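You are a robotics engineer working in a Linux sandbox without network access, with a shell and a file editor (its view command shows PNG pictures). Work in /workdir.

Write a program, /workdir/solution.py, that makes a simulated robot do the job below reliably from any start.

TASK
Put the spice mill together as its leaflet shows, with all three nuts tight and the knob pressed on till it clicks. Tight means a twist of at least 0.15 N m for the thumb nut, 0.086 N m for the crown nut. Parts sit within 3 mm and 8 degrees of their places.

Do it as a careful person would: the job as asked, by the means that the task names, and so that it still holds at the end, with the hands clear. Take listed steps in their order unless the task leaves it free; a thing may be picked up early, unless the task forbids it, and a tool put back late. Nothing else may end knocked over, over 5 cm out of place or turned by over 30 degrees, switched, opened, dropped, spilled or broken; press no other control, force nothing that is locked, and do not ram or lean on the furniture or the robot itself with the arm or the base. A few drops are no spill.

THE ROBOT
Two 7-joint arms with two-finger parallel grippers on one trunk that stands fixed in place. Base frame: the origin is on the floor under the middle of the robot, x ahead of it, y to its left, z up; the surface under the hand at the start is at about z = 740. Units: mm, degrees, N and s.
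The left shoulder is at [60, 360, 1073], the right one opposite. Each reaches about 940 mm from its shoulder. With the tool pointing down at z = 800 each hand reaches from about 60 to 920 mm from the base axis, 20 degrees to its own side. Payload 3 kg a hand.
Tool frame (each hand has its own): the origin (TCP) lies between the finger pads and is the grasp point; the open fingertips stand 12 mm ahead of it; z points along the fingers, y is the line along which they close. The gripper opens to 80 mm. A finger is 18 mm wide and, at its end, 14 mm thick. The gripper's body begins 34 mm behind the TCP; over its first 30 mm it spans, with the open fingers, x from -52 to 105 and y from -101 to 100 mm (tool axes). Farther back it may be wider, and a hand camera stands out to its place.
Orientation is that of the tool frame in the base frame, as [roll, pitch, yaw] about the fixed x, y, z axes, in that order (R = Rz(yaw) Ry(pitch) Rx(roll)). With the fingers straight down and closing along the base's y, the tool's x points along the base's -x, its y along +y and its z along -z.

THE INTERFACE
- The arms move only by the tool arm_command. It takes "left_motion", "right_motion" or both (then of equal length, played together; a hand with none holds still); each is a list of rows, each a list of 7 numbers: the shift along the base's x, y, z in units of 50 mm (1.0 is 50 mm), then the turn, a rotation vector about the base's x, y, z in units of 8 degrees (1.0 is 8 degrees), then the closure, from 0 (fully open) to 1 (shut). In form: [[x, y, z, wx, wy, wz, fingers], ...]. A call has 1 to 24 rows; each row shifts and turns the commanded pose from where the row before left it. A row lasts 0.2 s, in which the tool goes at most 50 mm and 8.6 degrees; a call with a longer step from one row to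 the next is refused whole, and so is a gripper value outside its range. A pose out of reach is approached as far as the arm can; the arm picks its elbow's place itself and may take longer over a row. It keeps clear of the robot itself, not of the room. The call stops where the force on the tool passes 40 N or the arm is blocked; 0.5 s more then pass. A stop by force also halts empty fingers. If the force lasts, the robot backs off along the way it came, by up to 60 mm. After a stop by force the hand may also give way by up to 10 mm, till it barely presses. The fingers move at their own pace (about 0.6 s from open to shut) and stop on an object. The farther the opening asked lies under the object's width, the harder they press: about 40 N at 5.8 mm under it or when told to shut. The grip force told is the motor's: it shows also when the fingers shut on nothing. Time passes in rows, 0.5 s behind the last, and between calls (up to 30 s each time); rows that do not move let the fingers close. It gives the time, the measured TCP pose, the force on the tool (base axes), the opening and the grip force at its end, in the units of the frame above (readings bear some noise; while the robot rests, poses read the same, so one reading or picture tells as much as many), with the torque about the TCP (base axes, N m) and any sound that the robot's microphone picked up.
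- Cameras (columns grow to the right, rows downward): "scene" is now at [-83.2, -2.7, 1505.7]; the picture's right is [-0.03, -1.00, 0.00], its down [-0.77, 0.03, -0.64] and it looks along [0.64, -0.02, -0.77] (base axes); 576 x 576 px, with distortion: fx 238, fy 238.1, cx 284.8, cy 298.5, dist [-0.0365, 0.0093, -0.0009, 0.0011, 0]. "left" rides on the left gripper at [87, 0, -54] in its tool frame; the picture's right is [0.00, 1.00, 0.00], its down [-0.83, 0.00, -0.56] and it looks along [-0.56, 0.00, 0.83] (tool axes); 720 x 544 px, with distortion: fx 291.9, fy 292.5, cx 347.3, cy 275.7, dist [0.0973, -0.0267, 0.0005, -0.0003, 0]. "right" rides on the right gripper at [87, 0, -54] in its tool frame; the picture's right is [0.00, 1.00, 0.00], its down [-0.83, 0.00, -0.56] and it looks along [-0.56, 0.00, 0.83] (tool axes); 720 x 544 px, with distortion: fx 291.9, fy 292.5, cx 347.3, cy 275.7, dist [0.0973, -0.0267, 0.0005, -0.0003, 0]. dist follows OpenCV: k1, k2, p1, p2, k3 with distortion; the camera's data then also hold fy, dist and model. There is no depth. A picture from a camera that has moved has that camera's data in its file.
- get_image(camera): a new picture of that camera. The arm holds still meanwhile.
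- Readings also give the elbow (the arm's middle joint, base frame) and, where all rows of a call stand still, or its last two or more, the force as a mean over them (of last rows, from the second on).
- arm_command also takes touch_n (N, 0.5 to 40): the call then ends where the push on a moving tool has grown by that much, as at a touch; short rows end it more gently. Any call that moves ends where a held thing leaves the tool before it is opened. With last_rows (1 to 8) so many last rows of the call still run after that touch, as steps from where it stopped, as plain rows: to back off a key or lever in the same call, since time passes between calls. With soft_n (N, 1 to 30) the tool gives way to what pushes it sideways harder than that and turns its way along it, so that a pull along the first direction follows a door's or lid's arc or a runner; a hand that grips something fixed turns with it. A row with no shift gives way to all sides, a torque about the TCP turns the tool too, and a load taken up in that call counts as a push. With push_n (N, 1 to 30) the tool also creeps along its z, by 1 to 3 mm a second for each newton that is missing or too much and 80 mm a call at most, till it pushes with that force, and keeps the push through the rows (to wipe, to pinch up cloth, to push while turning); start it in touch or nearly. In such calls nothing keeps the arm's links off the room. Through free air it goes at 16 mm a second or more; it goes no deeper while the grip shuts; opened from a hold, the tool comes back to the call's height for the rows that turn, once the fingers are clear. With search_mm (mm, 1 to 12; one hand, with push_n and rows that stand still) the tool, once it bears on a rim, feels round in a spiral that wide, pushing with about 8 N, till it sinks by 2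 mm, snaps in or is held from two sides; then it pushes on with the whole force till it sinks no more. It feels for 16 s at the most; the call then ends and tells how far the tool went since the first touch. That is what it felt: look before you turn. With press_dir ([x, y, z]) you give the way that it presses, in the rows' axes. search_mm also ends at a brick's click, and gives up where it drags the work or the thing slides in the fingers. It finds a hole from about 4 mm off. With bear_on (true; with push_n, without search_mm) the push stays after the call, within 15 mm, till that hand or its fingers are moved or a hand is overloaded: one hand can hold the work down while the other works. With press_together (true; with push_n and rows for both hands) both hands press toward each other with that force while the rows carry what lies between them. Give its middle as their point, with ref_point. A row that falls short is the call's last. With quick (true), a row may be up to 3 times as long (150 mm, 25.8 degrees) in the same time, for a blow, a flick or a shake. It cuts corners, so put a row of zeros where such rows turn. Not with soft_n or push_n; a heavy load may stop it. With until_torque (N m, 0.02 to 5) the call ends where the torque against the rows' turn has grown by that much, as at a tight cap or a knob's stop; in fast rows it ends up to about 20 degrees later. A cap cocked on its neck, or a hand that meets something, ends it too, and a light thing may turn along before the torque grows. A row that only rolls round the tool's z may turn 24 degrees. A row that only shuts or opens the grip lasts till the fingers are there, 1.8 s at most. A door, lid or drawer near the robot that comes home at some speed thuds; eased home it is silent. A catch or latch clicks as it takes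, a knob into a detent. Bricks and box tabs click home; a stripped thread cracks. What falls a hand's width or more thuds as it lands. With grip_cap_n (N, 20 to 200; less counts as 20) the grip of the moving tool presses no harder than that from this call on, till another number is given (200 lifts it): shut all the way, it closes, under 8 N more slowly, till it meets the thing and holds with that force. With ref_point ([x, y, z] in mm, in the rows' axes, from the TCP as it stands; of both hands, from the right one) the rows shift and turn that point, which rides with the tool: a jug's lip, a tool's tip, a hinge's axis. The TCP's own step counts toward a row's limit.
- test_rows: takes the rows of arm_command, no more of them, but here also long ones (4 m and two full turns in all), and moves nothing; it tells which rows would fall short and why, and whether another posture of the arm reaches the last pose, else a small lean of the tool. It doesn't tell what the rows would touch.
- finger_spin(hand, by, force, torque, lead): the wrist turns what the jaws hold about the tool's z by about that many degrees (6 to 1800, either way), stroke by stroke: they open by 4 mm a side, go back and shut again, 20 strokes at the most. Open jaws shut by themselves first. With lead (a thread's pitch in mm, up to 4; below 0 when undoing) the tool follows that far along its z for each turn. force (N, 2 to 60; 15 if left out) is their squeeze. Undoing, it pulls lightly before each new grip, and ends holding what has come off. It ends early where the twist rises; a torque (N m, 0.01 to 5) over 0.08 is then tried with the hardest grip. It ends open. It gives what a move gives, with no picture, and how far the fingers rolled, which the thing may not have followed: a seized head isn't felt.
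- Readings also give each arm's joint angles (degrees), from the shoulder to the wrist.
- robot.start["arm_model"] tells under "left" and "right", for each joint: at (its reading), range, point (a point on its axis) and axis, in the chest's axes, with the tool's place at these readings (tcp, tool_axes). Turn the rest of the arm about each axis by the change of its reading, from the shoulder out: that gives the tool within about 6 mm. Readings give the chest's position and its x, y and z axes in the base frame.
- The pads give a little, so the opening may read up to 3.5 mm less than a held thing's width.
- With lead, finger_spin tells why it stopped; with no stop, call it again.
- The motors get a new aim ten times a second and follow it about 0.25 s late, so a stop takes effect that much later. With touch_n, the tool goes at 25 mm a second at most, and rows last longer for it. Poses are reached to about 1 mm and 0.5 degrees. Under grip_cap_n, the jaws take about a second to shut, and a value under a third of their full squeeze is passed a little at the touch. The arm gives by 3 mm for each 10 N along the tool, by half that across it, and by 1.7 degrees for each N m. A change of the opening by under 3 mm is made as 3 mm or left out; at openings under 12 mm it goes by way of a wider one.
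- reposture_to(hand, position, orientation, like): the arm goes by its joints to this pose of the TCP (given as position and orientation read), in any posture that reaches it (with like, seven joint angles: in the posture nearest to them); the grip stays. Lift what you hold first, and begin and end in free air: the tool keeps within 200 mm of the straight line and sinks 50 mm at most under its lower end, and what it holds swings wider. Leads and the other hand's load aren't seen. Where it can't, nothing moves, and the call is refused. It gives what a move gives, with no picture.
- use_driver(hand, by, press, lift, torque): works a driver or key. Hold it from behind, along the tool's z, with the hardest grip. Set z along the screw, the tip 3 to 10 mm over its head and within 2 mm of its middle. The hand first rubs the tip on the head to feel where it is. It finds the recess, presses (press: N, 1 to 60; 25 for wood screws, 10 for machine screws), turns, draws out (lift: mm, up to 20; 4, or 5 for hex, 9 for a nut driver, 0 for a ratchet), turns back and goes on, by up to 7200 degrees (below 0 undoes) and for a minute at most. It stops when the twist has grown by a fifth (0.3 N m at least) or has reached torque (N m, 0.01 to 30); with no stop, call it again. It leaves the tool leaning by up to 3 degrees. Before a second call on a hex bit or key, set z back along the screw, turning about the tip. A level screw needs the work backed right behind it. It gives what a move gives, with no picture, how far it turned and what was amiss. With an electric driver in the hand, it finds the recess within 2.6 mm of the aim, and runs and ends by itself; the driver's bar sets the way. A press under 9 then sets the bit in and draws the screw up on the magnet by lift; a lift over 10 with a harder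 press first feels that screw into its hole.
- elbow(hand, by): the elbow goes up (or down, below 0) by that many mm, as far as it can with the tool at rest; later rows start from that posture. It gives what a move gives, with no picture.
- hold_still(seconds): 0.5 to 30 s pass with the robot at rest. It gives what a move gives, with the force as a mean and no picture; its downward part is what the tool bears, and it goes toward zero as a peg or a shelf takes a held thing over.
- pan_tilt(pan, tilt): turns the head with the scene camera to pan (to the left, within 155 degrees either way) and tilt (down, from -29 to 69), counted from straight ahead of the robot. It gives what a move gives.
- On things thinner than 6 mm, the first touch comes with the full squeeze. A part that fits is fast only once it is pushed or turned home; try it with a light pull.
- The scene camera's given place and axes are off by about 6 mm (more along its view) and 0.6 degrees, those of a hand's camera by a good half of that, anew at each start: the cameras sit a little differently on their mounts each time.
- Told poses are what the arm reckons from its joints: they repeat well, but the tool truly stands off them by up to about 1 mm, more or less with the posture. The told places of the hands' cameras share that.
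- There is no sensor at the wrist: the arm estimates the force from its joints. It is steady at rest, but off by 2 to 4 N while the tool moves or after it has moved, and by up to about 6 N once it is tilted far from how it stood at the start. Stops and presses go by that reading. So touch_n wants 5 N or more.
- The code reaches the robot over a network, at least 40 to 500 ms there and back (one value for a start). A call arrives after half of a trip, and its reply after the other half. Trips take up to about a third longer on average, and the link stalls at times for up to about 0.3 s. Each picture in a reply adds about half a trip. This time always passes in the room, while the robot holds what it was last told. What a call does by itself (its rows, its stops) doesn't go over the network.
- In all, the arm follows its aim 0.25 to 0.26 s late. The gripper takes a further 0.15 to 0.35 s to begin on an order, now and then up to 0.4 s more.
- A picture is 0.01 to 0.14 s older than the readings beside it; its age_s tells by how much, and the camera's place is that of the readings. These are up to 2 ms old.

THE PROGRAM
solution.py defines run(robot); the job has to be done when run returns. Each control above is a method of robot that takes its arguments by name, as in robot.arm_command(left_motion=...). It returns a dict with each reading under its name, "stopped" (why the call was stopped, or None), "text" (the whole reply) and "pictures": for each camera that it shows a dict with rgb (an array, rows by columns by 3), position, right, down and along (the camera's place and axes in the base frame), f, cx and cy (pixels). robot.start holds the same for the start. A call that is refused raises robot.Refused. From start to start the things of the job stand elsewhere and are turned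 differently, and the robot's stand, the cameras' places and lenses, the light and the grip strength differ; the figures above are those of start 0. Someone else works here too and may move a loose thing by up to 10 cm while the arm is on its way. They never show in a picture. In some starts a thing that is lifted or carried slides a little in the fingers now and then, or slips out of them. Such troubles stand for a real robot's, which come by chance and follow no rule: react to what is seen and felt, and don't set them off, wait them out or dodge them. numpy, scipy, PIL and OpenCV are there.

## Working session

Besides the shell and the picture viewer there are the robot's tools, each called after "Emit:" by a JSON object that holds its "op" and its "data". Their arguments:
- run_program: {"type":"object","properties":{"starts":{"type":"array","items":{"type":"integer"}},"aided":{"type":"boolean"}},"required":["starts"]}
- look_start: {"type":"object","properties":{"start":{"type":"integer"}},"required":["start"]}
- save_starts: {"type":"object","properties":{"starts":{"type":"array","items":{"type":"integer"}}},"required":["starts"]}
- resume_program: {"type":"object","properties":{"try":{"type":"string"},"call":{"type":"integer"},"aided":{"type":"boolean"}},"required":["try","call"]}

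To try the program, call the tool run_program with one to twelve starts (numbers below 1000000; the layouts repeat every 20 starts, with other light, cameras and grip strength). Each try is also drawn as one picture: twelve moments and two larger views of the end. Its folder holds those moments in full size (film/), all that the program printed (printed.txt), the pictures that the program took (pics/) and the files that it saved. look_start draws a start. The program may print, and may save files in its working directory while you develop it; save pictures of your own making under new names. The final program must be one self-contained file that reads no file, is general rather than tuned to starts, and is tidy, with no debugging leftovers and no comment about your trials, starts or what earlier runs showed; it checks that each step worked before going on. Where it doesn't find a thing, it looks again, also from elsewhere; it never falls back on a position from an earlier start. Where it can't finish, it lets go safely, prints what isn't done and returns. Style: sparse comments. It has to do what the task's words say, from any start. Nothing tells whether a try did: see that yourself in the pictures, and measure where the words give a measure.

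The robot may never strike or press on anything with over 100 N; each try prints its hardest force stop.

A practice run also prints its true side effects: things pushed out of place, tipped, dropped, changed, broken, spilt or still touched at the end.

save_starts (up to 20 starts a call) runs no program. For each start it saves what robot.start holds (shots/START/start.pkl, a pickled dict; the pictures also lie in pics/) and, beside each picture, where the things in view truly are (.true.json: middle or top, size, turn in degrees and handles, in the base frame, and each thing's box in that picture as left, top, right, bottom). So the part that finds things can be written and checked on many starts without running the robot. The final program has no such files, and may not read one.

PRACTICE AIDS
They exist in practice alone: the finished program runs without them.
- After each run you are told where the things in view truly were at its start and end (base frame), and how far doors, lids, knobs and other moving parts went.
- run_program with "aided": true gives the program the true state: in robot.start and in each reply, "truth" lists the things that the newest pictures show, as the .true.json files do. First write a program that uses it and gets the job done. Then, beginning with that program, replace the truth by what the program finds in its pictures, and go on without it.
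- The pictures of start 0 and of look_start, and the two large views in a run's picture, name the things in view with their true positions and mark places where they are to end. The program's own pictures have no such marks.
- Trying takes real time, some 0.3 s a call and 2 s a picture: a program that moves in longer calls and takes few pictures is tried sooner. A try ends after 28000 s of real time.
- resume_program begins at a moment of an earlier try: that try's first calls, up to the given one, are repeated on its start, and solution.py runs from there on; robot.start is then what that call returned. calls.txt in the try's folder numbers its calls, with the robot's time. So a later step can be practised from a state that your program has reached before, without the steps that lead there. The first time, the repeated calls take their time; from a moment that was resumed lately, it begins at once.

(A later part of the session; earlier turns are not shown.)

```bash
cd /workdir && cat src/b_vision.py src/c_arm.py
```

```text
# ---------------------------------------------------------------- fitting shapes to pictures

MARCH = np.concatenate([[1.0, 1.8, 2.8, 4.0], np.arange(6.0, 130.0, 3.0)])


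class View:
    """One picture. mount corrects the told camera pose; hiders are (shape, pose) that stand in the way."""

    def __init__(self, picture, mount=np.eye(4), hiders=()):
        self.picture, self.hiders = picture, list(hiders)
        self.told = frame(picture['position'], np.column_stack([picture['right'], picture['down'], picture['along']]))
        self.pose = self.told @ mount
        self.size = np.array(picture['rgb'].shape[1::-1])
        self.image = cv2.GaussianBlur(np.log(picture['rgb'].astype(np.float32) + 25), (0, 0), 0.7)
        self.floor = 0.025 + 2 * float(np.median(np.linalg.norm(np.diff(self.image[::4], axis=1), axis=2)))
        self.tensors = {}

    def pixels(self, points):
        p = (points - self.pose[:3, 3]) @ self.pose[:3, :3]
        depth = np.maximum(p[..., 2], 1.0)
        x, y = np.clip(p[..., 0] / depth, -1.7, 1.7), np.clip(p[..., 1] / depth, -1.4, 1.4)
        k1, k2, p1, p2, k3 = self.picture['dist']
        r2 = x * x + y * y
        r = np.minimum(r2, 2.6)
        radial = 1 + r * (k1 + r * (k2 + r * k3))
        u = self.picture['f'] * (x * radial + 2 * p1 * x * y + p2 * (r2 + 2 * x * x)) + self.picture['cx']
        v = self.picture['fy'] * (y * radial + p1 * (r2 + 2 * y * y) + 2 * p2 * x * y) + self.picture['cy']
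        return np.stack([u, v], -1)

    def within(self, pixels):
        return ((pixels > 4) & (pixels < self.size - 5)).all(-1)

    def sample(self, pixels, image=None):
        image = self.image if image is None else image
        flat = pixels.reshape(-1, 2).astype(np.float32)
        padded = np.resize(flat, (-(-len(flat) // 512) * 512, 2)).reshape(-1, 512, 2)
        values = cv2.remap(image, padded, None, cv2.INTER_LINEAR, borderMode=cv2.BORDER_REPLICATE)
        return values.reshape(-1, image.shape[2])[:len(flat)].reshape(*pixels.shape[:-1], image.shape[2])

    def scale(self, point):
        """Millimetres per pixel at a point."""
        return max(float((point - spot(self.pose)) @ self.pose[:3, 2]), 30.0) / self.picture['f']

    def sees(self, points, own=None):
        eye = spot(self.pose)
        rays = eye - points
        length = np.linalg.norm(rays, axis=1, keepdims=True)
        rays = rays / length
        seen = self.within(self.pixels(points))
        if own is not None:
            shape, pose = own
            seen &= shape.distance(apply(inverse(pose), points[:, None] + MARCH[:, None] * rays[:, None])).min(1) > -0.45
        shares = np.linspace(0, 1, 70)[:, None]
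        for shape, pose in self.hiders:
            local, local_eye = apply(inverse(pose), points), apply(inverse(pose), eye)
            way = (local_eye - local) / length
            near = np.clip(-(local * way).sum(1, keepdims=True) - shape.radius - abs(shape.height), 1.5, None)
            far = np.minimum(near + 2 * shape.radius + 2 * abs(shape.height), length - 32)
            steps = near[:, None] + shares * np.maximum(far - near, 0)[:, None]
            seen &= shape.distance(local[:, None] + steps * way[:, None]).min(1) > 0.3
        return seen

    def edges(self, shape, pose):
        """The shape's edge samples that show in this picture, in the shape's frame."""
        edges = shape.contour(apply(inverse(pose), spot(self.pose)))
        return edges[self.sees(apply(pose, edges[:, :3]), (shape, pose))]

    def normals(self, points, tangents):
        pixels = self.pixels(points)
        along = self.pixels(points + 0.1 * tangents) - pixels
        along /= np.linalg.norm(along, axis=-1, keepdims=True) + 1e-9
        return pixels, np.stack([-along[..., 1], along[..., 0]], -1)

    def strength(self, pixels, normals, blur):
        """From 0 to 1: how clearly an edge with these normals runs through these pixels."""
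        if blur not in self.tensors:
            gx, gy = (cv2.Sobel(self.image, cv2.CV_32F, *order, scale=0.125) for order in ((1, 0), (0, 1)))
            tensor = np.dstack([(gx * gx).sum(2), (gx * gy).sum(2), (gy * gy).sum(2)])
            self.tensors[blur] = cv2.GaussianBlur(tensor, (0, 0), blur)
        xx, xy, yy = np.moveaxis(self.sample(pixels, self.tensors[blur]), -1, 0)
        across = xx * normals[..., 0] ** 2 + 2 * xy * normals[..., 0] * normals[..., 1] + yy * normals[..., 1] ** 2
        across, along = np.sqrt(np.maximum(across, 0)), np.sqrt(np.maximum(xx + yy - across, 0))
        return np.maximum(across - along, 0) / (across + 2 * self.floor) * self.within(pixels)

    def snap(self, pixels, normals, reach):
        """The offset along each normal to the nearest clear edge, and a weight for it."""
        offsets = np.arange(-reach - 1, reach + 1.01, 0.5)
        along = normals[:, None, ::-1] * [1, -1]
        track = pixels[:, None] + offsets[:, None] * normals[:, None]
        profile = sum(self.sample(track + k * along) for k in (-1, 0, 1)) / 3
        slope, offsets = np.linalg.norm(profile[:, 2:] - profile[:, :-2], axis=2), offsets[1:-1]
        peak = (slope[:, 1:-1] >= slope[:, :-2]) & (slope[:, 1:-1] >= slope[:, 2:])
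        best = np.argmax(peak * slope[:, 1:-1] * np.exp(-0.5 * (offsets[1:-1] / (0.7 * reach)) ** 2), 1)
        rows = np.arange(len(best))
        a, b, c = (slope[rows, best + k] for k in range(3))
        found = offsets[best + 1] + 0.5 * np.clip(0.5 * (a - c) / (a - 2 * b + c - 1e-9), -1, 1)
        return found, peak[rows, best] * np.clip((b - 0.5 * self.floor) / (1.5 * self.floor), 0, 1)


def rate(views, shape, pose, moves, blur):
    """The edge score of the shape after each of the moves, which are poses in its own frame."""
    total, count = np.zeros(len(moves)), 0
    poses = pose @ np.asarray(moves)
    for view in views:
        edges = view.edges(shape, pose)
        if len(edges) < 8:
            continue
        points = edges[:, :3] @ poses[:, :3, :3].transpose(0, 2, 1) + poses[:, None, :3, 3]
        tangents = edges[:, 3:] @ poses[:, :3, :3].transpose(0, 2, 1)
        total += view.strength(*view.normals(points, tangents), blur).sum(1)
        count += len(edges)
    return total / max(count, 40)


def sweep(views, shape, pose, reach, step, yaws=(0,), axes=np.eye(3)[:2]):
    """The best pose on a grid along two axes and over the yaws, with its score."""
    offsets = np.arange(-np.floor(reach / step), np.floor(reach / step) + 1) * step
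    grid = np.array([a * axes[0] + b * axes[1] for a in offsets for b in offsets if np.hypot(a, b) <= reach + step / 2])
    blur = round(float(np.clip(0.5 * step / min(v.scale(spot(pose)) for v in views), 0.6, 4)) * 2) / 2
    best = (-1.0, pose)
    for yaw in yaws:
        start = turn(z=yaw) @ frame(rotation=pose[:3, :3])
        start[:3, 3] = pose[:3, 3]
        moves = np.tile(np.eye(4), (len(grid), 1, 1))
        moves[:, :3, 3] = grid @ start[:3, :3]
        scores = rate(views, shape, start, moves, blur)
        if scores.max() > best[0]:
            best = (float(scores.max()), start @ moves[scores.argmax()])
    return best[1], best[0]


FLAT = (20, 20, 0.01, 0.01, 0.01, 20)


def refine(views, shape, pose, spread=FLAT, axes=np.eye(3), pivot=(0, 0, 0), reaches=(3, 2, 1.5, 1.5), mount=False):
    """Fits the pose to the edges. spread holds the prior's three shifts and turns along axes; with mount, the
    camera's seat is fitted too. Returns the pose and the share of the edge samples that found their edge."""
    weight = 1 / np.square([*spread] + ([3, 3, 3, 0.4, 0.4, 0.4] if mount else []))
    total, support = np.zeros(len(weight)), 0.0
    for reach in reaches:
        centre = apply(pose, pivot)
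        rows, gaps, trust = [], [], []
        for view in views:
            edges = view.edges(shape, pose)
            if not len(edges):
                continue
            points = apply(pose, edges[:, :3])
            pixels, normals = view.normals(points, edges[:, 3:] @ pose[:3, :3].T)
            found, clear = view.snap(pixels, normals, reach)
            pull = np.column_stack([((view.pixels(points + 0.1 * e) - pixels) * normals).sum(1) * 10 for e in np.eye(3)])
            row = [pull @ axes, np.radians(np.cross(points - centre, pull)) @ axes]
            if mount:
                row += [-pull @ view.pose[:3, :3], -np.radians(np.cross(points - spot(view.pose), pull)) @ view.pose[:3, :3]]
            rows.append(np.hstack(row))
            gaps.append(found)
            trust.append(clear)
        if sum(map(len, rows)) < 12:
            return pose, 0.0
        rows, gaps, trust = np.vstack(rows), np.concatenate(gaps), np.concatenate(trust)
        step = np.zeros(len(weight))
        for _ in range(6):
            w = trust / (1 + ((gaps - rows @ step) / (reach / 3)) ** 2)
            step = np.linalg.solve(rows.T @ (rows * w[:, None]) + np.diag(weight), rows.T @ (w * gaps) - weight * total)
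        total += step
        support = float((trust * (abs(gaps - rows @ step) < 0.9)).sum() / max(len(trust), 30))
        pose = frame(centre + axes @ step[:3]) @ turn(*(axes @ step[3:6])) @ frame(-centre) @ pose
        if mount:
            for view in views:
                view.pose = view.pose @ frame(step[6:9]) @ turn(*step[9:])
    return pose, support


# ---------------------------------------------------------------- one arm

SHOULDERS = {'left': np.array([60.0, 360.0, 1073.0]), 'right': np.array([60.0, -360.0, 1073.0])}
CAMERA = np.array([87.0, 0.0, -54.0])
OPEN = 80.0


class Arm:
    def __init__(self, robot, side):
        self.robot, self.side = robot, side
        self.sign = 1 if side == 'left' else -1
        self.shoulder = SHOULDERS[side]
        self.reading = robot.start
        self.aim = self.pose
        self.opening = OPEN
        self.mount = np.eye(4)
        self.stopped = None

    @property
    def pose(self):
        rotation = Rotation.from_euler('xyz', self.reading[self.side + '_orientation'], degrees=True)
        return frame(self.reading[self.side + '_position'], rotation.as_matrix())

    @property
    def force(self):
        return np.array(self.reading[self.side + '_contact_force'], float)

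    @property
    def torque(self):
        return np.array(self.reading[self.side + '_ft_torque'], float)

    @property
    def width(self):
        return float(self.reading[self.side + '_grip_width'])

    def wrist_angle(self, pose):
        """The turn of the last joint, about; it ranges from -209 to 119."""
        wrist = spot(pose) - 150 * pose[:3, 2]
        return wrap(self.sign * (bearing(pose[:3, 1]) - 90 - bearing(wrist - self.shoulder)) + 45) - 45

    def stretch(self, pose):
        """The distance from shoulder to wrist, which can be 718 at the most."""
        along = pose[:3, 2]
        wrist = spot(pose) - 207 * along - self.shoulder
        axial = wrist @ along
        return float(np.hypot(axial, norm(wrist - axial * along) - 88))

    def reaches(self, pose, margin=8.0):
        return 330 < self.stretch(pose) < 712 - margin and abs(self.wrist_angle(pose) + 45) < 160 - margin

    def call(self, name, **arguments):
        self.reading = getattr(self.robot, name)(**arguments)
        self.stopped = self.reading['stopped']
        return self.reading

    def play(self, poses, opening=None, **options):
        """Runs through the poses, a row each. Returns whether it got to the end."""
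        if opening is not None:
            self.opening = float(np.clip(opening, 0, OPEN))
        for first in range(0, len(poses), 24):
            rows = []
            for pose in poses[first:first + 24]:
                step = [*((spot(pose) - spot(self.aim)) / 50), *(rotation_between(self.aim, pose) / 8)]
                rows.append([0.0 if abs(v) < 1e-6 else float(v) for v in step] + [1 - self.opening / OPEN])
                self.aim = pose
            self.call('arm_command', **{self.side + '_motion': rows}, **options)
            short = self.side + ' hand out of reach' in self.reading['text']
            if self.stopped or short or 'push_n' in options or 'soft_n' in options:
                self.aim = self.pose
            if self.stopped or short:
                return False
        return True

    def way(self, start, goal, step=45.0):
        """Poses from start to goal in a straight line, the wrist turning the way that its joint allows."""
        yaws = [bearing(p[:3, 1]) - 90 for p in (start, goal)]
        swing = wrap(bearing(spot(goal) - self.shoulder) - bearing(spot(start) - self.shoulder))
        about = self.sign * (self.wrist_angle(goal) - self.wrist_angle(start)) + swing
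        yaw = about + wrap(yaws[1] - yaws[0] - about)
        leans = [turn(z=-y) @ frame(rotation=p[:3, :3]) for y, p in zip(yaws, (start, goal))]
        lean = rotation_between(*leans)
        travel = spot(goal) - spot(start)
        count = int(max(1, np.ceil(norm(travel) / step), np.ceil((abs(yaw) + norm(lean)) / 8.2)))
        return [frame(spot(start) + travel * s) @ turn(z=yaws[0] + yaw * s) @ turn(*(lean * s)) @ leans[0]
                for s in np.arange(1, count + 1) / count]

    def move(self, *goals, step=45.0, opening=None, **options):
        poses, start = [], self.aim
        for goal in goals:
            poses += self.way(start, goal, step)
            start = goal
        return self.play(poses, opening, **options)

    def slide(self, offset, **options):
        return self.move(frame(offset) @ self.aim, **options)

    def settle(self, goal, within=0.25, tries=5):
        """Works off what joint friction leaves of the way to goal, sideways and in the turn."""
        for _ in range(tries):
            gap, twist = spot(goal) - spot(self.pose), rotation_between(self.pose, goal)
            if norm(gap[:2]) < within and abs(gap[2]) < 0.8 and norm(twist) < 0.4:
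                break
            twist = np.clip(twist, -2, 2) * (0.7 if norm(twist) > 0.25 else 0)
            aim = frame(spot(self.aim) + 0.8 * np.clip(gap, -3, 3)) @ turn(*twist) @ frame(rotation=self.aim[:3, :3])
            self.play([aim, aim])

    def grip(self, opening, **options):
        self.play([self.aim], opening, **options)
        for _ in range(3):
            width = self.width
            self.play([self.aim])
            if abs(self.width - width) < 0.3:
                break
        return self.width

    def view(self):
        picture = self.robot.get_image(camera=self.side)['pictures'][self.side]
        return View(picture, self.mount, [(hand_shape(round(self.width)), self.pose)])
```

```bash
cd /workdir && cat src/dev.py src/exlib.py src/ex4.py
```

```text
# ---------------- dev tail
import pickle, time, os
np.set_printoptions(precision=2, suppress=True, linewidth=200)
NAMES = {'spice mill box': 'box', 'mill drawer': 'drawer', 'mill spindle': 'spindle', 'cone burr': 'cone', 'ring burr': 'ring', 'brass spacer': 'spacer', 'mill hopper': 'hopper', 'nylon washer': 'washer', 'copper collar': 'collar', 'mill crank': 'crank', 'thumb nut': 'thumb nut', 'crown nut': 'crown nut', 'crank knob': 'knob', 'spindle block': 'block'}
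def true_pose(t):
    n = NAMES[t['name']]; x, y, z = t['centre']; a = t['yaw']
    if n == 'drawer': return standing(x, y, a) @ shift(0, -35.5, 0)
    if n == 'crank': return standing(x, y, a) @ shift(-36, 0, 0)
    if n == 'hopper': return standing(x, y, a - 45)
    if n == 'spindle': return standing(x, y, a, 6)
    if n == 'knob' and t['tilt'] > 45: return standing(x, y, a, 13) @ turn(y=-90) @ shift(z=-17)
    return standing(x, y, a)
def truths(things):
    return [(NAMES[t['name']], true_pose(t)) for t in things if t['name'] in NAMES]
def overlay(view, shape, pose, size=300, text=''):
    e = view.edges(shape, pose); allp = view.pixels(apply(pose, shape.skin))
    uv = view.pixels(apply(pose, e[:, :3])) if len(e) else np.zeros((0, 2))
    mid = (allp.min(0) + allp.max(0)) / 2; half = min(max((allp.max(0) - allp.min(0)).max() / 2 + 14, 30), 330); s = size / 2 / half
    M = np.array([[-s, 0, size / 2 + s * mid[0]], [0, -s, size / 2 + s * mid[1]]])
    a = cv2.warpAffine(np.ascontiguousarray(view.picture['rgb'][..., ::-1]), M, (size, size), flags=cv2.INTER_CUBIC)
    a = np.clip((a / 255.) ** .8 * 255, 0, 255).astype(np.uint8)
    for u in uv @ M[:, :2].T + M[:, 2]: cv2.circle(a, (int(round(u[0])), int(round(u[1]))), 1, (255, 255, 0), -1)
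    cv2.putText(a, text, (3, 14), 0, .45, (0, 255, 255), 1)
    return a
def sheet(ims, cols=5):
    ims = list(ims)
    while len(ims) % cols: ims.append(ims[0] * 0)
    return np.vstack([np.hstack(ims[i:i + cols]) for i in range(0, len(ims), cols)])
def fmt(p): return f'[{p[0,3]:.2f} {p[1,3]:.2f} {p[2,3]-TABLE:.2f} yaw {yaw_of(p):.2f} tilt {tilt_of(p):.2f}]'
def state(arm, tag=''):
    print(f'  {tag} t={arm.reading["time_s"]} {arm.side} p={spot(arm.pose)-[0,0,TABLE]} err={spot(arm.pose)-spot(arm.aim)} rot={rotation_between(arm.aim,arm.pose)} F={arm.force} T={arm.torque} w={arm.width} gf={arm.reading[arm.side+"_grip_force"]} stop={arm.stopped}', extra(arm.reading))
def extra(r):
    return [l for l in r['text'].split('\n') if not l.startswith(('left_', 'right_', 'time_s', 'chest', 'head pan')) and 'joints allow' not in l and l != r['stopped']]
IMS = []
def show(view, name, pose, text=''):
    IMS.append(overlay(view, SHAPES[name], pose, text=f'{len(IMS)} {name} {text}')); cv2.imwrite('sheet.png', sheet(IMS))
def P(x, y, z): return np.array([x, y, TABLE + z])
def park(arm):
    arm.move(frame([0, 0, max(0, TABLE + 230 - arm.aim[2, 3])]) @ arm.aim, tool_at([420, 430 * arm.sign, 1030], 0))
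def over(arm, goal, z=215):
    a, b = arm.aim.copy(), goal.copy(); a[2, 3] = max(a[2, 3], TABLE + z); b[2, 3] = max(b[2, 3], TABLE + z)
    arm.move(a, b, goal)
def calib(arm, box):
    az = bearing(spot(box) - arm.shoulder); c = spot(box); views = []
    for yaw, pitch, back, side, z in ((-60, 0, 0, 0, 175), (60, 0, 0, 0, 175), (0, 0, 110, 90, 150), (0, -25, 60, -90, 200)):
        goal = tool_at(c - back * heading(az) + side * heading(az + 90) + z * UP, az + yaw, pitch)
        (over if not views else Arm.move)(arm, goal); views.append(arm.view())
    box, s = refine(views, SHAPES['box'], box, (20, 20, .7, .01, .01, 20), mount=True, reaches=(14, 10, 7, 5, 3, 2, 1.5, 1.5))
    arm.mount = inverse(views[0].told) @ views[0].pose
    print('calib', arm.side, fmt(box), round(s, 2), spot(arm.mount), rotation_between(np.eye(4), arm.mount))
    for v in views: print('    ', fmt(refine([v], SHAPES['box'], box, (20, 20, 5, .01, .01, 20))[0]))
    show(views[2], 'box', box)
    return box
def look2(arm, name, pose, yaw, z, turns=(70, 0), at=(0, 0, 0), hiders=(), zs=1.):
    views = []
    for d in turns:
        c = apply(pose, at); goal = tool_at([c[0], c[1], TABLE + z], yaw + d)
        (over if apart(arm.aim, goal) > 40 else Arm.move)(arm, goal); v = arm.view(); v.hiders += hiders; views.append(v)
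    p, sc = sweep(views, SHAPES[name], pose, 5, 1.)
    p, s = refine(views, SHAPES[name], p, (20, 20, zs, .01, .01, 20))
    print('look', name, fmt(p), 'was', fmt(pose), round(sc, 2), round(s, 2)); show(views[-1], name, p)
    return p
def inhand(arm, name, grip, spread=(3, .3, 3, .5, 4, 2), pivot=(0, 0, 0), text=''):
    v = arm.view(); p, s = refine([v], SHAPES[name], arm.pose @ grip, spread, arm.pose[:3, :3], pivot, reaches=(6, 4, 3, 2, 1.5, 1.5))
    g = inverse(arm.pose) @ p
    print('  inhand', name, text, spot(g) - spot(grip), rotation_between(grip, g), round(s, 2)); show(v, name, p, 'held ' + text)
    return g
def setup(robot, path=None):
    arms = Arm(robot, 'left'), Arm(robot, 'right'); T = {}
    if path:
        ms, T, ops = pickle.load(open(path, 'rb'))
        for a, m, o in zip(arms, ms, ops): a.mount = m; a.opening = o
    else:
        for n, p in truths(robot.start['truth']): T[n if n not in T else n + '2'] = p
    return arms[0], arms[1], T
def save(L, R, T, name):
    pickle.dump(([L.mount, R.mount], T, [L.opening, R.opening]), open(name + '.pkl', 'wb')); print('CHECKPOINT', name, max(L.reading['time_s'], R.reading['time_s']))
def run(robot):
    L, R, T = setup(robot)
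    park(R); T['box'] = calib(L, T['box']); park(L); box = calib(R, T['box'])
    save(L, R, T, 'c1')
    a = R
    # box grip on the right wall
    g = tool_at(apply(box, (49.5, 0, 71.5 + 12)), 0) ; g = box @ tool_at([49.5, 0, 83.5], 90)
    a.grip(70); over(a, shift(z=30) @ g); a.settle(shift(z=30) @ g)
    a.move(g, touch_n=8); state(a, 'down'); a.grip(0); state(a, 'shut')
    grip = inverse(a.pose) @ box
    for z in (3, 5, 12):
        a.slide([0, 0, z], step=5); state(a, 'lift')
    g2 = inhand(a, 'box', grip, (3, 3, 3, 5, 5, 5), (49.5, 0, 74))
    a.move(shift(-10, 0, 0) @ a.aim @ turn(z=40), step=15); state(a, 'turned')
    a.move(shift(10, 0, 0) @ a.aim @ turn(z=-40), step=15); state(a, 'back')
    g2 = inhand(a, 'box', grip, (3, 3, 3, 5, 5, 5), (49.5, 0, 74))
    a.move(shift(z=-19.5) @ a.aim, step=5); state(a, 'down'); a.grip(70); a.slide([0, 0, 60])
    box = look2(a, 'box', box, 20, 170)
```

View /workdir/start0/pics/000_scene.png

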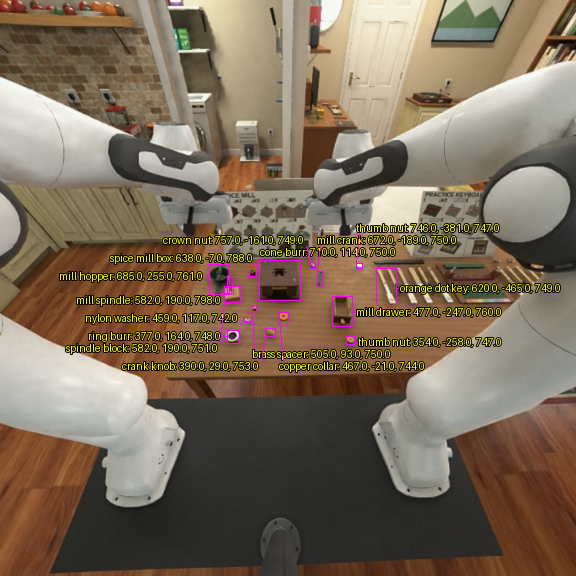

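```bash
cd /workdir && cat tab.py && python3 tab.py | head -120; cat runs/007_start1/calls.txt | head -60; ls pics
```

```text
import json,collections
T=collections.defaultdict(list)
for s in range(20):
    seen={}
    for c in ('scene','left','right'):
        for t in json.load(open(f'shots/{s}/pics/000_{c}.true.json'))['things']:
            seen[(t['name'],tuple(t.get('centre',t.get('top',[]))))]=t
    for k,t in seen.items(): T[k[0]].append((s,t))
for n,l in T.items():
    print(n)
    for s,t in l: print('  ',s,{k:v for k,v in t.items() if k not in('name','box')})
spice mill box
   0 {'centre': [638.0, -7.0, 788.0], 'size': [170.0, 170.0, 96.0], 'yaw': -90.0, 'tilt': 0, 'foot_top_z': [740.0, 836.0]}
   1 {'centre': [659.0, 31.0, 788.0], 'size': [170.0, 170.0, 96.0], 'yaw': -90.0, 'tilt': 0, 'foot_top_z': [740.0, 836.0]}
   2 {'centre': [770.0, 104.0, 788.0], 'size': [170.0, 170.0, 96.0], 'yaw': -97.0, 'tilt': 0, 'foot_top_z': [740.0, 836.0]}
   3 {'centre': [694.0, 59.0, 788.0], 'size': [170.0, 170.0, 96.0], 'yaw': 13.0, 'tilt': 0, 'foot_top_z': [740.0, 836.0]}
   4 {'centre': [605.0, -40.0, 788.0], 'size': [170.0, 170.0, 96.0], 'yaw': -3.0, 'tilt': 0, 'foot_top_z': [740.0, 836.0]}
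   5 {'centre': [722.0, -3.0, 788.0], 'size': [170.0, 170.0, 96.0], 'yaw': 100.0, 'tilt': 0, 'foot_top_z': [740.0, 836.0]}
   6 {'centre': [660.0, -10.0, 788.0], 'size': [170.0, 170.0, 96.0], 'yaw': -90.0, 'tilt': 0, 'foot_top_z': [740.0, 836.0]}
   7 {'centre': [688.0, -5.0, 788.0], 'size': [170.0, 170.0, 96.0], 'yaw': -177.0, 'tilt': 0, 'foot_top_z': [740.0, 836.0]}
   8 {'centre': [697.0, 17.0, 788.0], 'size': [170.0, 170.0, 96.0], 'yaw': -92.0, 'tilt': 0, 'foot_top_z': [740.0, 836.0]}
   9 {'centre': [710.0, 40.0, 788.0], 'size': [170.0, 170.0, 96.0], 'yaw': -90.0, 'tilt': 0, 'foot_top_z': [740.0, 836.0]}
   10 {'centre': [597.0, 36.0, 788.0], 'size': [170.0, 170.0, 96.0], 'yaw': 179.0, 'tilt': 0, 'foot_top_z': [740.0, 836.0]}
   11 {'centre': [702.0, 35.0, 788.0], 'size': [170.0, 170.0, 96.0], 'yaw': -177.0, 'tilt': 0, 'foot_top_z': [740.0, 836.0]}
   12 {'centre': [638.0, -107.0, 788.0], 'size': [170.0, 170.0, 96.0], 'yaw': 89.0, 'tilt': 0, 'foot_top_z': [740.0, 836.0]}
   13 {'centre': [748.0, 107.0, 788.0], 'size': [170.0, 170.0, 96.0], 'yaw': -96.0, 'tilt': 0, 'foot_top_z': [740.0, 836.0]}
   14 {'centre': [688.0, -60.0, 788.0], 'size': [170.0, 170.0, 96.0], 'yaw': 77.0, 'tilt': 0, 'foot_top_z': [740.0, 836.0]}
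   15 {'centre': [760.0, 40.0, 788.0], 'size': [170.0, 170.0, 96.0], 'yaw': -90.0, 'tilt': 0, 'foot_top_z': [740.0, 836.0]}
   16 {'centre': [655.0, -39.0, 788.0], 'size': [170.0, 170.0, 96.0], 'yaw': -11.0, 'tilt': 0, 'foot_top_z': [740.0, 836.0]}
   17 {'centre': [719.0, -76.0, 788.0], 'size': [170.0, 170.0, 96.0], 'yaw': -73.0, 'tilt': 0, 'foot_top_z': [740.0, 836.0]}
   18 {'centre': [662.0, 108.0, 788.0], 'size': [170.0, 170.0, 96.0], 'yaw': -97.0, 'tilt': 0, 'foot_top_z': [740.0, 836.0]}
   19 {'centre': [693.0, 33.0, 788.0], 'size': [170.0, 170.0, 96.0], 'yaw': -96.0, 'tilt': 0, 'foot_top_z': [740.0, 836.0]}
mill drawer
   0 {'centre': [477.0, -247.0, 760.0], 'size': [64.0, 129.0, 40.0], 'yaw': -96.0, 'tilt': 0, 'foot_top_z': [740.0, 780.0]}
   1 {'centre': [722.0, -292.0, 760.0], 'size': [64.0, 129.0, 40.0], 'yaw': 179.0, 'tilt': 0, 'foot_top_z': [740.0, 780.0]}
   2 {'centre': [460.0, -149.0, 760.0], 'size': [64.0, 129.0, 40.0], 'yaw': 164.0, 'tilt': 0, 'foot_top_z': [740.0, 780.0]}
   3 {'centre': [578.0, -114.0, 760.0], 'size': [64.0, 129.0, 40.0], 'yaw': -85.0, 'tilt': 0, 'foot_top_z': [740.0, 780.0]}
   4 {'centre': [538.0, -225.0, 760.0], 'size': [64.0, 129.0, 40.0], 'yaw': -114.0, 'tilt': 0, 'foot_top_z': [740.0, 780.0]}
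   5 {'centre': [516.0, -117.0, 760.0], 'size': [64.0, 129.0, 40.0], 'yaw': -83.0, 'tilt': 0, 'foot_top_z': [740.0, 780.0]}
   6 {'centre': [603.0, -161.0, 760.0], 'size': [64.0, 129.0, 40.0], 'yaw': 80.0, 'tilt': 0, 'foot_top_z': [740.0, 780.0]}
   7 {'centre': [472.0, -122.0, 760.0], 'size': [64.0, 129.0, 40.0], 'yaw': 31.0, 'tilt': 0, 'foot_top_z': [740.0, 780.0]}
   8 {'centre': [418.0, -91.0, 760.0], 'size': [64.0, 129.0, 40.0], 'yaw': -93.0, 'tilt': 0, 'foot_top_z': [740.0, 780.0]}
   9 {'centre': [807.0, -291.0, 760.0], 'size': [64.0, 129.0, 40.0], 'yaw': -73.0, 'tilt': 0, 'foot_top_z': [740.0, 780.0]}
   10 {'centre': [567.0, -219.0, 760.0], 'size': [64.0, 129.0, 40.0], 'yaw': -149.0, 'tilt': 0, 'foot_top_z': [740.0, 780.0]}
   11 {'centre': [501.0, -37.0, 760.0], 'size': [64.0, 129.0, 40.0], 'yaw': -178.0, 'tilt': 0, 'foot_top_z': [740.0, 780.0]}
   12 {'centre': [473.0, 43.0, 760.0], 'size': [64.0, 129.0, 40.0], 'yaw': 90.0, 'tilt': 0, 'foot_top_z': [740.0, 780.0]}
   13 {'centre': [555.0, -40.0, 760.0], 'size': [64.0, 129.0, 40.0], 'yaw': -68.0, 'tilt': 0, 'foot_top_z': [740.0, 780.0]}
   14 {'centre': [587.0, -430.0, 760.0], 'size': [64.0, 129.0, 40.0], 'yaw': -84.0, 'tilt': 0, 'foot_top_z': [740.0, 780.0]}
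   15 {'centre': [654.0, -141.0, 760.0], 'size': [64.0, 129.0, 40.0], 'yaw': -111.0, 'tilt': 0, 'foot_top_z': [740.0, 780.0]}
   16 {'centre': [463.0, -86.0, 760.0], 'size': [64.0, 129.0, 40.0], 'yaw': 90.0, 'tilt': 0, 'foot_top_z': [740.0, 780.0]}
   17 {'centre': [614.0, -268.0, 760.0], 'size': [64.0, 129.0, 40.0], 'yaw': 109.0, 'tilt': 0, 'foot_top_z': [740.0, 780.0]}
   18 {'centre': [483.0, 39.0, 760.0], 'size': [64.0, 129.0, 40.0], 'yaw': -84.0, 'tilt': 0, 'foot_top_z': [740.0, 780.0]}
   19 {'centre': [470.0, -23.0, 760.0], 'size': [64.0, 129.0, 40.0], 'yaw': -38.0, 'tilt': 0, 'foot_top_z': [740.0, 780.0]}
mill spindle
   0 {'centre': [582.0, 190.0, 798.0], 'size': [15.0, 15.0, 104.0], 'yaw': -78.0, 'tilt': 0, 'foot_top_z': [746.0, 850.0]}
   1 {'centre': [516.0, 177.0, 798.0], 'size': [15.0, 15.0, 104.0], 'yaw': -80.0, 'tilt': 0, 'foot_top_z': [746.0, 850.0]}
   2 {'centre': [715.0, 250.0, 798.0], 'size': [15.0, 15.0, 104.0], 'yaw': -100.0, 'tilt': 0, 'foot_top_z': [746.0, 850.0]}
   3 {'centre': [566.0, 232.0, 798.0], 'size': [15.0, 15.0, 104.0], 'yaw': -119.0, 'tilt': 0, 'foot_top_z': [746.0, 850.0]}
   4 {'centre': [753.0, 69.0, 798.0], 'size': [15.0, 15.0, 104.0], 'yaw': -92.0, 'tilt': 0, 'foot_top_z': [746.0, 850.0]}
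   5 {'centre': [695.0, 173.0, 798.0], 'size': [15.0, 15.0, 104.0], 'yaw': -76.0, 'tilt': 0, 'foot_top_z': [746.0, 850.0]}
   6 {'centre': [562.0, 128.0, 798.0], 'size': [15.0, 15.0, 104.0], 'yaw': -79.0, 'tilt': 0, 'foot_top_z': [746.0, 850.0]}
   7 {'centre': [746.0, 183.0, 798.0], 'size': [15.0, 15.0, 104.0], 'yaw': -109.0, 'tilt': 0, 'foot_top_z': [746.0, 850.0]}
   8 {'centre': [692.0, 217.0, 798.0], 'size': [15.0, 15.0, 104.0], 'yaw': -63.0, 'tilt': 0, 'foot_top_z': [746.0, 850.0]}
   9 {'centre': [747.0, 215.0, 798.0], 'size': [15.0, 15.0, 104.0], 'yaw': -102.0, 'tilt': 0, 'foot_top_z': [746.0, 850.0]}
   10 {'centre': [741.0, 195.0, 798.0], 'size': [15.0, 15.0, 104.0], 'yaw': -77.0, 'tilt': 0, 'foot_top_z': [746.0, 850.0]}
   11 {'centre': [729.0, 197.0, 798.0], 'size': [15.0, 15.0, 104.0], 'yaw': -56.0, 'tilt': 0, 'foot_top_z': [746.0, 850.0]}
   12 {'centre': [624.0, 114.0, 798.0], 'size': [15.0, 15.0, 104.0], 'yaw': -87.0, 'tilt': 0, 'foot_top_z': [746.0, 850.0]}
   13 {'centre': [749.0, 253.0, 798.0], 'size': [15.0, 15.0, 104.0], 'yaw': -107.0, 'tilt': 0, 'foot_top_z': [746.0, 850.0]}
   14 {'centre': [672.0, 95.0, 798.0], 'size': [15.0, 15.0, 104.0], 'yaw': -108.0, 'tilt': 0, 'foot_top_z': [746.0, 850.0]}
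   15 {'centre': [621.0, 85.0, 798.0], 'size': [15.0, 15.0, 104.0], 'yaw': -80.0, 'tilt': 0, 'foot_top_z': [746.0, 850.0]}
   16 {'centre': [597.0, 120.0, 798.0], 'size': [15.0, 15.0, 104.0], 'yaw': -85.0, 'tilt': 0, 'foot_top_z': [746.0, 850.0]}
   17 {'centre': [613.0, 84.0, 798.0], 'size': [15.0, 15.0, 104.0], 'yaw': -69.0, 'tilt': 0, 'foot_top_z': [746.0, 850.0]}
   18 {'centre': [713.0, 256.0, 798.0], 'size': [15.0, 15.0, 104.0], 'yaw': -103.0, 'tilt': 0, 'foot_top_z': [746.0, 850.0]}
   19 {'centre': [697.0, 217.0, 798.0], 'size': [15.0, 15.0, 104.0], 'yaw': -84.0, 'tilt': 0, 'foot_top_z': [746.0, 850.0]}
cone burr
   0 {'centre': [710.0, 114.0, 750.0], 'size': [30.0, 30.0, 20.0], 'yaw': 2.0, 'tilt': 0, 'foot_top_z': [740.0, 760.0]}
   1 {'centre': [418.0, 260.0, 750.0], 'size': [30.0, 30.0, 20.0], 'yaw': -86.0, 'tilt': 0, 'foot_top_z': [740.0, 760.0]}
   2 {'centre': [546.0, 205.0, 750.0], 'size': [30.0, 30.0, 20.0], 'yaw': -93.0, 'tilt': 0, 'foot_top_z': [740.0, 760.0]}
   3 {'centre': [432.0, 324.0, 750.0], 'size': [30.0, 30.0, 20.0], 'yaw': 4.0, 'tilt': 0, 'foot_top_z': [740.0, 760.0]}
   4 {'centre': [535.0, 139.0, 750.0], 'size': [30.0, 30.0, 20.0], 'yaw': 101.0, 'tilt': 0, 'foot_top_z': [740.0, 760.0]}
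   5 {'centre': [551.0, 62.0, 750.0], 'size': [30.0, 30.0, 20.0], 'yaw': 91.0, 'tilt': 0, 'foot_top_z': [740.0, 760.0]}
   6 {'centre': [522.0, -43.0, 750.0], 'size': [30.0, 30.0, 20.0], 'yaw': -34.0, 'tilt': 0, 'foot_top_z': [740.0, 760.0]}
   7 {'centre': [452.0, 9.0, 750.0], 'size': [30.0, 30.0, 20.0], 'yaw': 62.0, 'tilt': 0, 'foot_top_z': [740.0, 760.0]}
   8 {'centre': [425.0, 174.0, 750.0], 'size': [30.0, 30.0, 20.0], 'yaw': -168.0, 'tilt': 0, 'foot_top_z': [740.0, 760.0]}
   9 {'centre': [531.0, 192.0, 750.0], 'size': [30.0, 30.0, 20.0], 'yaw': -89.0, 'tilt': 0, 'foot_top_z': [740.0, 760.0]}
   10 {'centre': [446.0, 150.0, 750.0], 'size': [30.0, 30.0, 20.0], 'yaw': 64.0, 'tilt': 0, 'foot_top_z': [740.0, 760.0]}
   11 {'centre': [502.0, 263.0, 750.0], 'size': [30.0, 30.0, 20.0], 'yaw': -153.0, 'tilt': 0, 'foot_top_z': [740.0, 760.0]}
   12 {'centre': [451.0, -200.0, 750.0], 'size': [30.0, 30.0, 20.0], 'yaw': -64.0, 'tilt': 0, 'foot_top_z': [740.0, 760.0]}
   13 {'centre': [583.0, 194.0, 750.0], 'size': [30.0, 30.0, 20.0], 'yaw': 56.0, 'tilt': 0, 'foot_top_z': [740.0, 760.0]}
   14 {'centre': [382.0, 219.0, 750.0], 'size': [30.0, 30.0, 20.0], 'yaw': -43.0, 'tilt': 0, 'foot_top_z': [740.0, 760.0]}
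   15 {'centre': [622.0, -17.0, 750.0], 'size': [30.0, 30.0, 20.0], 'yaw': -84.0, 'tilt': 0, 'foot_top_z': [740.0, 760.0]}
   16 {'centre': [515.0, 54.0, 750.0], 'size': [30.0, 30.0, 20.0], 'yaw': 51.0, 'tilt': 0, 'foot_top_z': [740.0, 760.0]}
   17 {'centre': [519.0, 192.0, 750.0], 'size': [30.0, 30.0, 20.0], 'yaw': -137.0, 'tilt': 0, 'foot_top_z': [740.0, 760.0]}
   18 {'centre': [494.0, 111.0, 750.0], 'size': [30.0, 30.0, 20.0], 'yaw': -168.0, 'tilt': 0, 'foot_top_z': [740.0, 760.0]}
   19 {'centre': [777.0, 245.0, 750.0], 'size': [30.0, 30.0, 20.0], 'yaw': 156.0, 'tilt': 0, 'foot_top_z': [740.0, 760.0]}
ring burr
   0 {'centre': [377.0, 164.0, 748.0], 'size': [56.0, 45.0, 16.0], 'yaw': -123.0, 'tilt': 0, 'foot_top_z': [740.0, 756.0]}
   1 {'centre': [688.0, 185.0, 748.0], 'size': [56.0, 45.0, 16.0], 'yaw': -155.0, 'tilt': 0, 'foot_top_z': [740.0, 756.0]}
   2 {'centre': [590.0, 406.0, 748.0], 'size': [56.0, 45.0, 16.0], 'yaw': 66.0, 'tilt': 0, 'foot_top_z': [740.0, 756.0]}
   3 {'centre': [510.0, -25.0, 748.0], 'size': [56.0, 45.0, 16.0], 'yaw': 25.0, 'tilt': 0, 'foot_top_z': [740.0, 756.0]}
   4 {'centre': [457.0, 53.0, 748.0], 'size': [56.0, 45.0, 16.0], 'yaw': -31.0, 'tilt': 0, 'foot_top_z': [740.0, 756.0]}
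   5 {'centre': [437.0, 117.0, 748.0], 'size': [56.0, 45.0, 16.0], 'yaw': -4.0, 'tilt': 0, 'foot_top_z': [740.0, 756.0]}
   6 {'centre': [464.0, 255.0, 748.0], 'size': [56.0, 45.0, 16.0], 'yaw': 35.0, 'tilt': 0, 'foot_top_z': [740.0, 756.0]}
   7 {'centre': [535.0, 319.0, 748.0], 'size': [56.0, 45.0, 16.0], 'yaw': -100.0, 'tilt': 0, 'foot_top_z': [740.0, 756.0]}
   8 {'centre': [523.0, -24.0, 748.0], 'size': [56.0, 45.0, 16.0], 'yaw': -90.0, 'tilt': 0, 'foot_top_z': [740.0, 756.0]}
   9 {'centre': [556.0, 76.0, 748.0], 'size': [56.0, 45.0, 16.0], 'yaw': -173.0, 'tilt': 0, 'foot_top_z': [740.0, 756.0]}
   10 {'centre': [436.0, 310.0, 748.0], 'size': [56.0, 45.0, 16.0], 'yaw': 82.0, 'tilt': 0, 'foot_top_z': [740.0, 756.0]}
   11 {'centre': [370.0, 91.0, 748.0], 'size': [56.0, 45.0, 16.0], 'yaw': -3.0, 'tilt': 0, 'foot_top_z': [740.0, 756.0]}
   12 {'centre': [461.0, 160.0, 748.0], 'size': [56.0, 45.0, 16.0], 'yaw': -129.0, 'tilt': 0, 'foot_top_z': [740.0, 756.0]}
   13 {'centre': [449.0, 298.0, 748.0], 'size': [56.0, 45.0, 16.0], 'yaw': 136.0, 'tilt': 0, 'foot_top_z': [740.0, 756.0]}
   14 {'centre': [474.0, -7.0, 748.0], 'size': [56.0, 45.0, 16.0], 'yaw': -109.0, 'tilt': 0, 'foot_top_z': [740.0, 756.0]}
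   15 {'centre': [816.0, 193.0, 748.0], 'size': [56.0, 45.0, 16.0], 'yaw': 22.0, 'tilt': 0, 'foot_top_z': [740.0, 756.0]}
   16 {'centre': [495.0, 147.0, 748.0], 'size': [56.0, 45.0, 16.0], 'yaw': 15.0, 'tilt': 0, 'foot_top_z': [740.0, 756.0]}
   17 {'centre': [504.0, 11.0, 748.0], 'size': [56.0, 45.0, 16.0], 'yaw': 5.0, 'tilt': 0, 'foot_top_z': [740.0, 756.0]}
   18 {'centre': [405.0, 221.0, 748.0], 'size': [56.0, 45.0, 16.0], 'yaw': 76.0, 'tilt': 0, 'foot_top_z': [740.0, 756.0]}
   19 {'centre': [472.0, 317.0, 748.0], 'size': [56.0, 45.0, 16.0], 'yaw': -34.0, 'tilt': 0, 'foot_top_z': [740.0, 756.0]}
brass spacer
   0 {'centre': [505.0, 93.0, 750.0], 'size': [16.0, 16.0, 20.0], 'yaw': 91.0, 'tilt': 0, 'foot_top_z': [740.0, 760.0]}
   1 {'centre': [472.0, -27.0, 750.0], 'size': [16.0, 16.0, 20.0], 'yaw': -97.0, 'tilt': 0, 'foot_top_z': [740.0, 760.0]}
   2 {'centre': [533.0, 145.0, 750.0], 'size': [16.0, 16.0, 20.0], 'yaw': -163.0, 'tilt': 0, 'foot_top_z': [740.0, 760.0]}
   3 {'centre': [763.0, -89.0, 750.0], 'size': [16.0, 16.0, 20.0], 'yaw': 10.0, 'tilt': 0, 'foot_top_z': [740.0, 760.0]}
   4 {'centre': [440.0, 233.0, 750.0], 'size': [16.0, 16.0, 20.0], 'yaw': -26.0, 'tilt': 0, 'foot_top_z': [740.0, 760.0]}
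   5 {'centre': [596.0, 17.0, 750.0], 'size': [16.0, 16.0, 20.0], 'yaw': 132.0, 'tilt': 0, 'foot_top_z': [740.0, 760.0]}
   6 {'centre': [445.0, 17.0, 750.0], 'size': [16.0, 16.0, 20.0], 'yaw': 50.0, 'tilt': 0, 'foot_top_z': [740.0, 760.0]}
   7 {'centre': [424.0, 105.0, 750.0], 'size': [16.0, 16.0, 20.0], 'yaw': 73.0, 'tilt': 0, 'foot_top_z': [740.0, 760.0]}
   8 {'centre': [593.0, -127.0, 750.0], 'size': [16.0, 16.0, 20.0], 'yaw': -128.0, 'tilt': 0, 'foot_top_z': [740.0, 760.0]}
   9 {'centre': [560.0, 272.0, 750.0], 'size': [16.0, 16.0, 20.0], 'yaw': 136.0, 'tilt': 0, 'foot_top_z': [740.0, 760.0]}
   10 {'centre': [545.0, 372.0, 750.0], 'size': [16.0, 16.0, 20.0], 'yaw': -157.0, 'tilt': 0, 'foot_top_z': [740.0, 760.0]}
   11 {'centre': [460.0, -170.0, 750.0], 'size': [16.0, 16.0, 20.0], 'yaw': 5.0, 'tilt': 0, 'foot_top_z': [740.0, 760.0]}
   12 {'centre': [592.0, 8.0, 750.0], 'size': [16.0, 16.0, 20.0], 'yaw': 58.0, 'tilt': 0, 'foot_top_z': [740.0, 760.0]}
   13 {'centre': [826.0, -96.0, 750.0], 'size': [16.0, 16.0, 20.0], 'yaw': -109.0, 'tilt': 0, 'foot_top_z': [740.0, 760.0]}
1 2.6 s arm_command
2 5.8 s arm_command
3 6.0 s get_image
4 9.7 s arm_command
5 9.8 s get_image
6 12.3 s arm_command
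7 12.4 s get_image
8 14.8 s arm_command
9 15.0 s get_image
10 19.4 s arm_command
11 22.8 s arm_command
12 22.9 s get_image
13 26.6 s arm_command
14 26.8 s get_image
15 29.1 s arm_command
16 29.2 s get_image
17 31.3 s arm_command
18 31.4 s get_image
19 33.7 s arm_command
20 34.5 s arm_command
21 37.7 s arm_command
22 38.8 s arm_command
23 39.8 s arm_command
24 40.8 s arm_command
25 41.8 s arm_command
26 43.6 s arm_command
27 45.4 s arm_command
28 46.2 s arm_command
29 47.0 s arm_command
30 47.9 s arm_command
31 49.7 s arm_command
32 49.9 s get_image
33 51.8 s arm_command
34 53.4 s arm_command
35 53.5 s get_image
36 55.2 s arm_command
37 57.5 s arm_command
38 58.3 s arm_command
39 59.4 s arm_command
40 62.9 s arm_command
41 63.1 s get_image
42 65.6 s arm_command
43 65.7 s get_image
a.png
b.png
lf00.png
lf02.png
lf11.png
lf12.png
lf20.png
lf21.png
m0.png
m1.pngTraceback (most recent call last):
  File "/workdir/tab.py", line 11, in <module>
    for s,t in l: print('  ',s,{k:v for k,v in t.items() if k not in('name','box')})
                  ~~~~~^^^^^^^^^^^^^^^^^^^^^^^^^^^^^^^^^^^^^^^^^^^^^^^^^^^^^^^^^^^^^
BrokenPipeError: [Errno 32] Broken pipe
```

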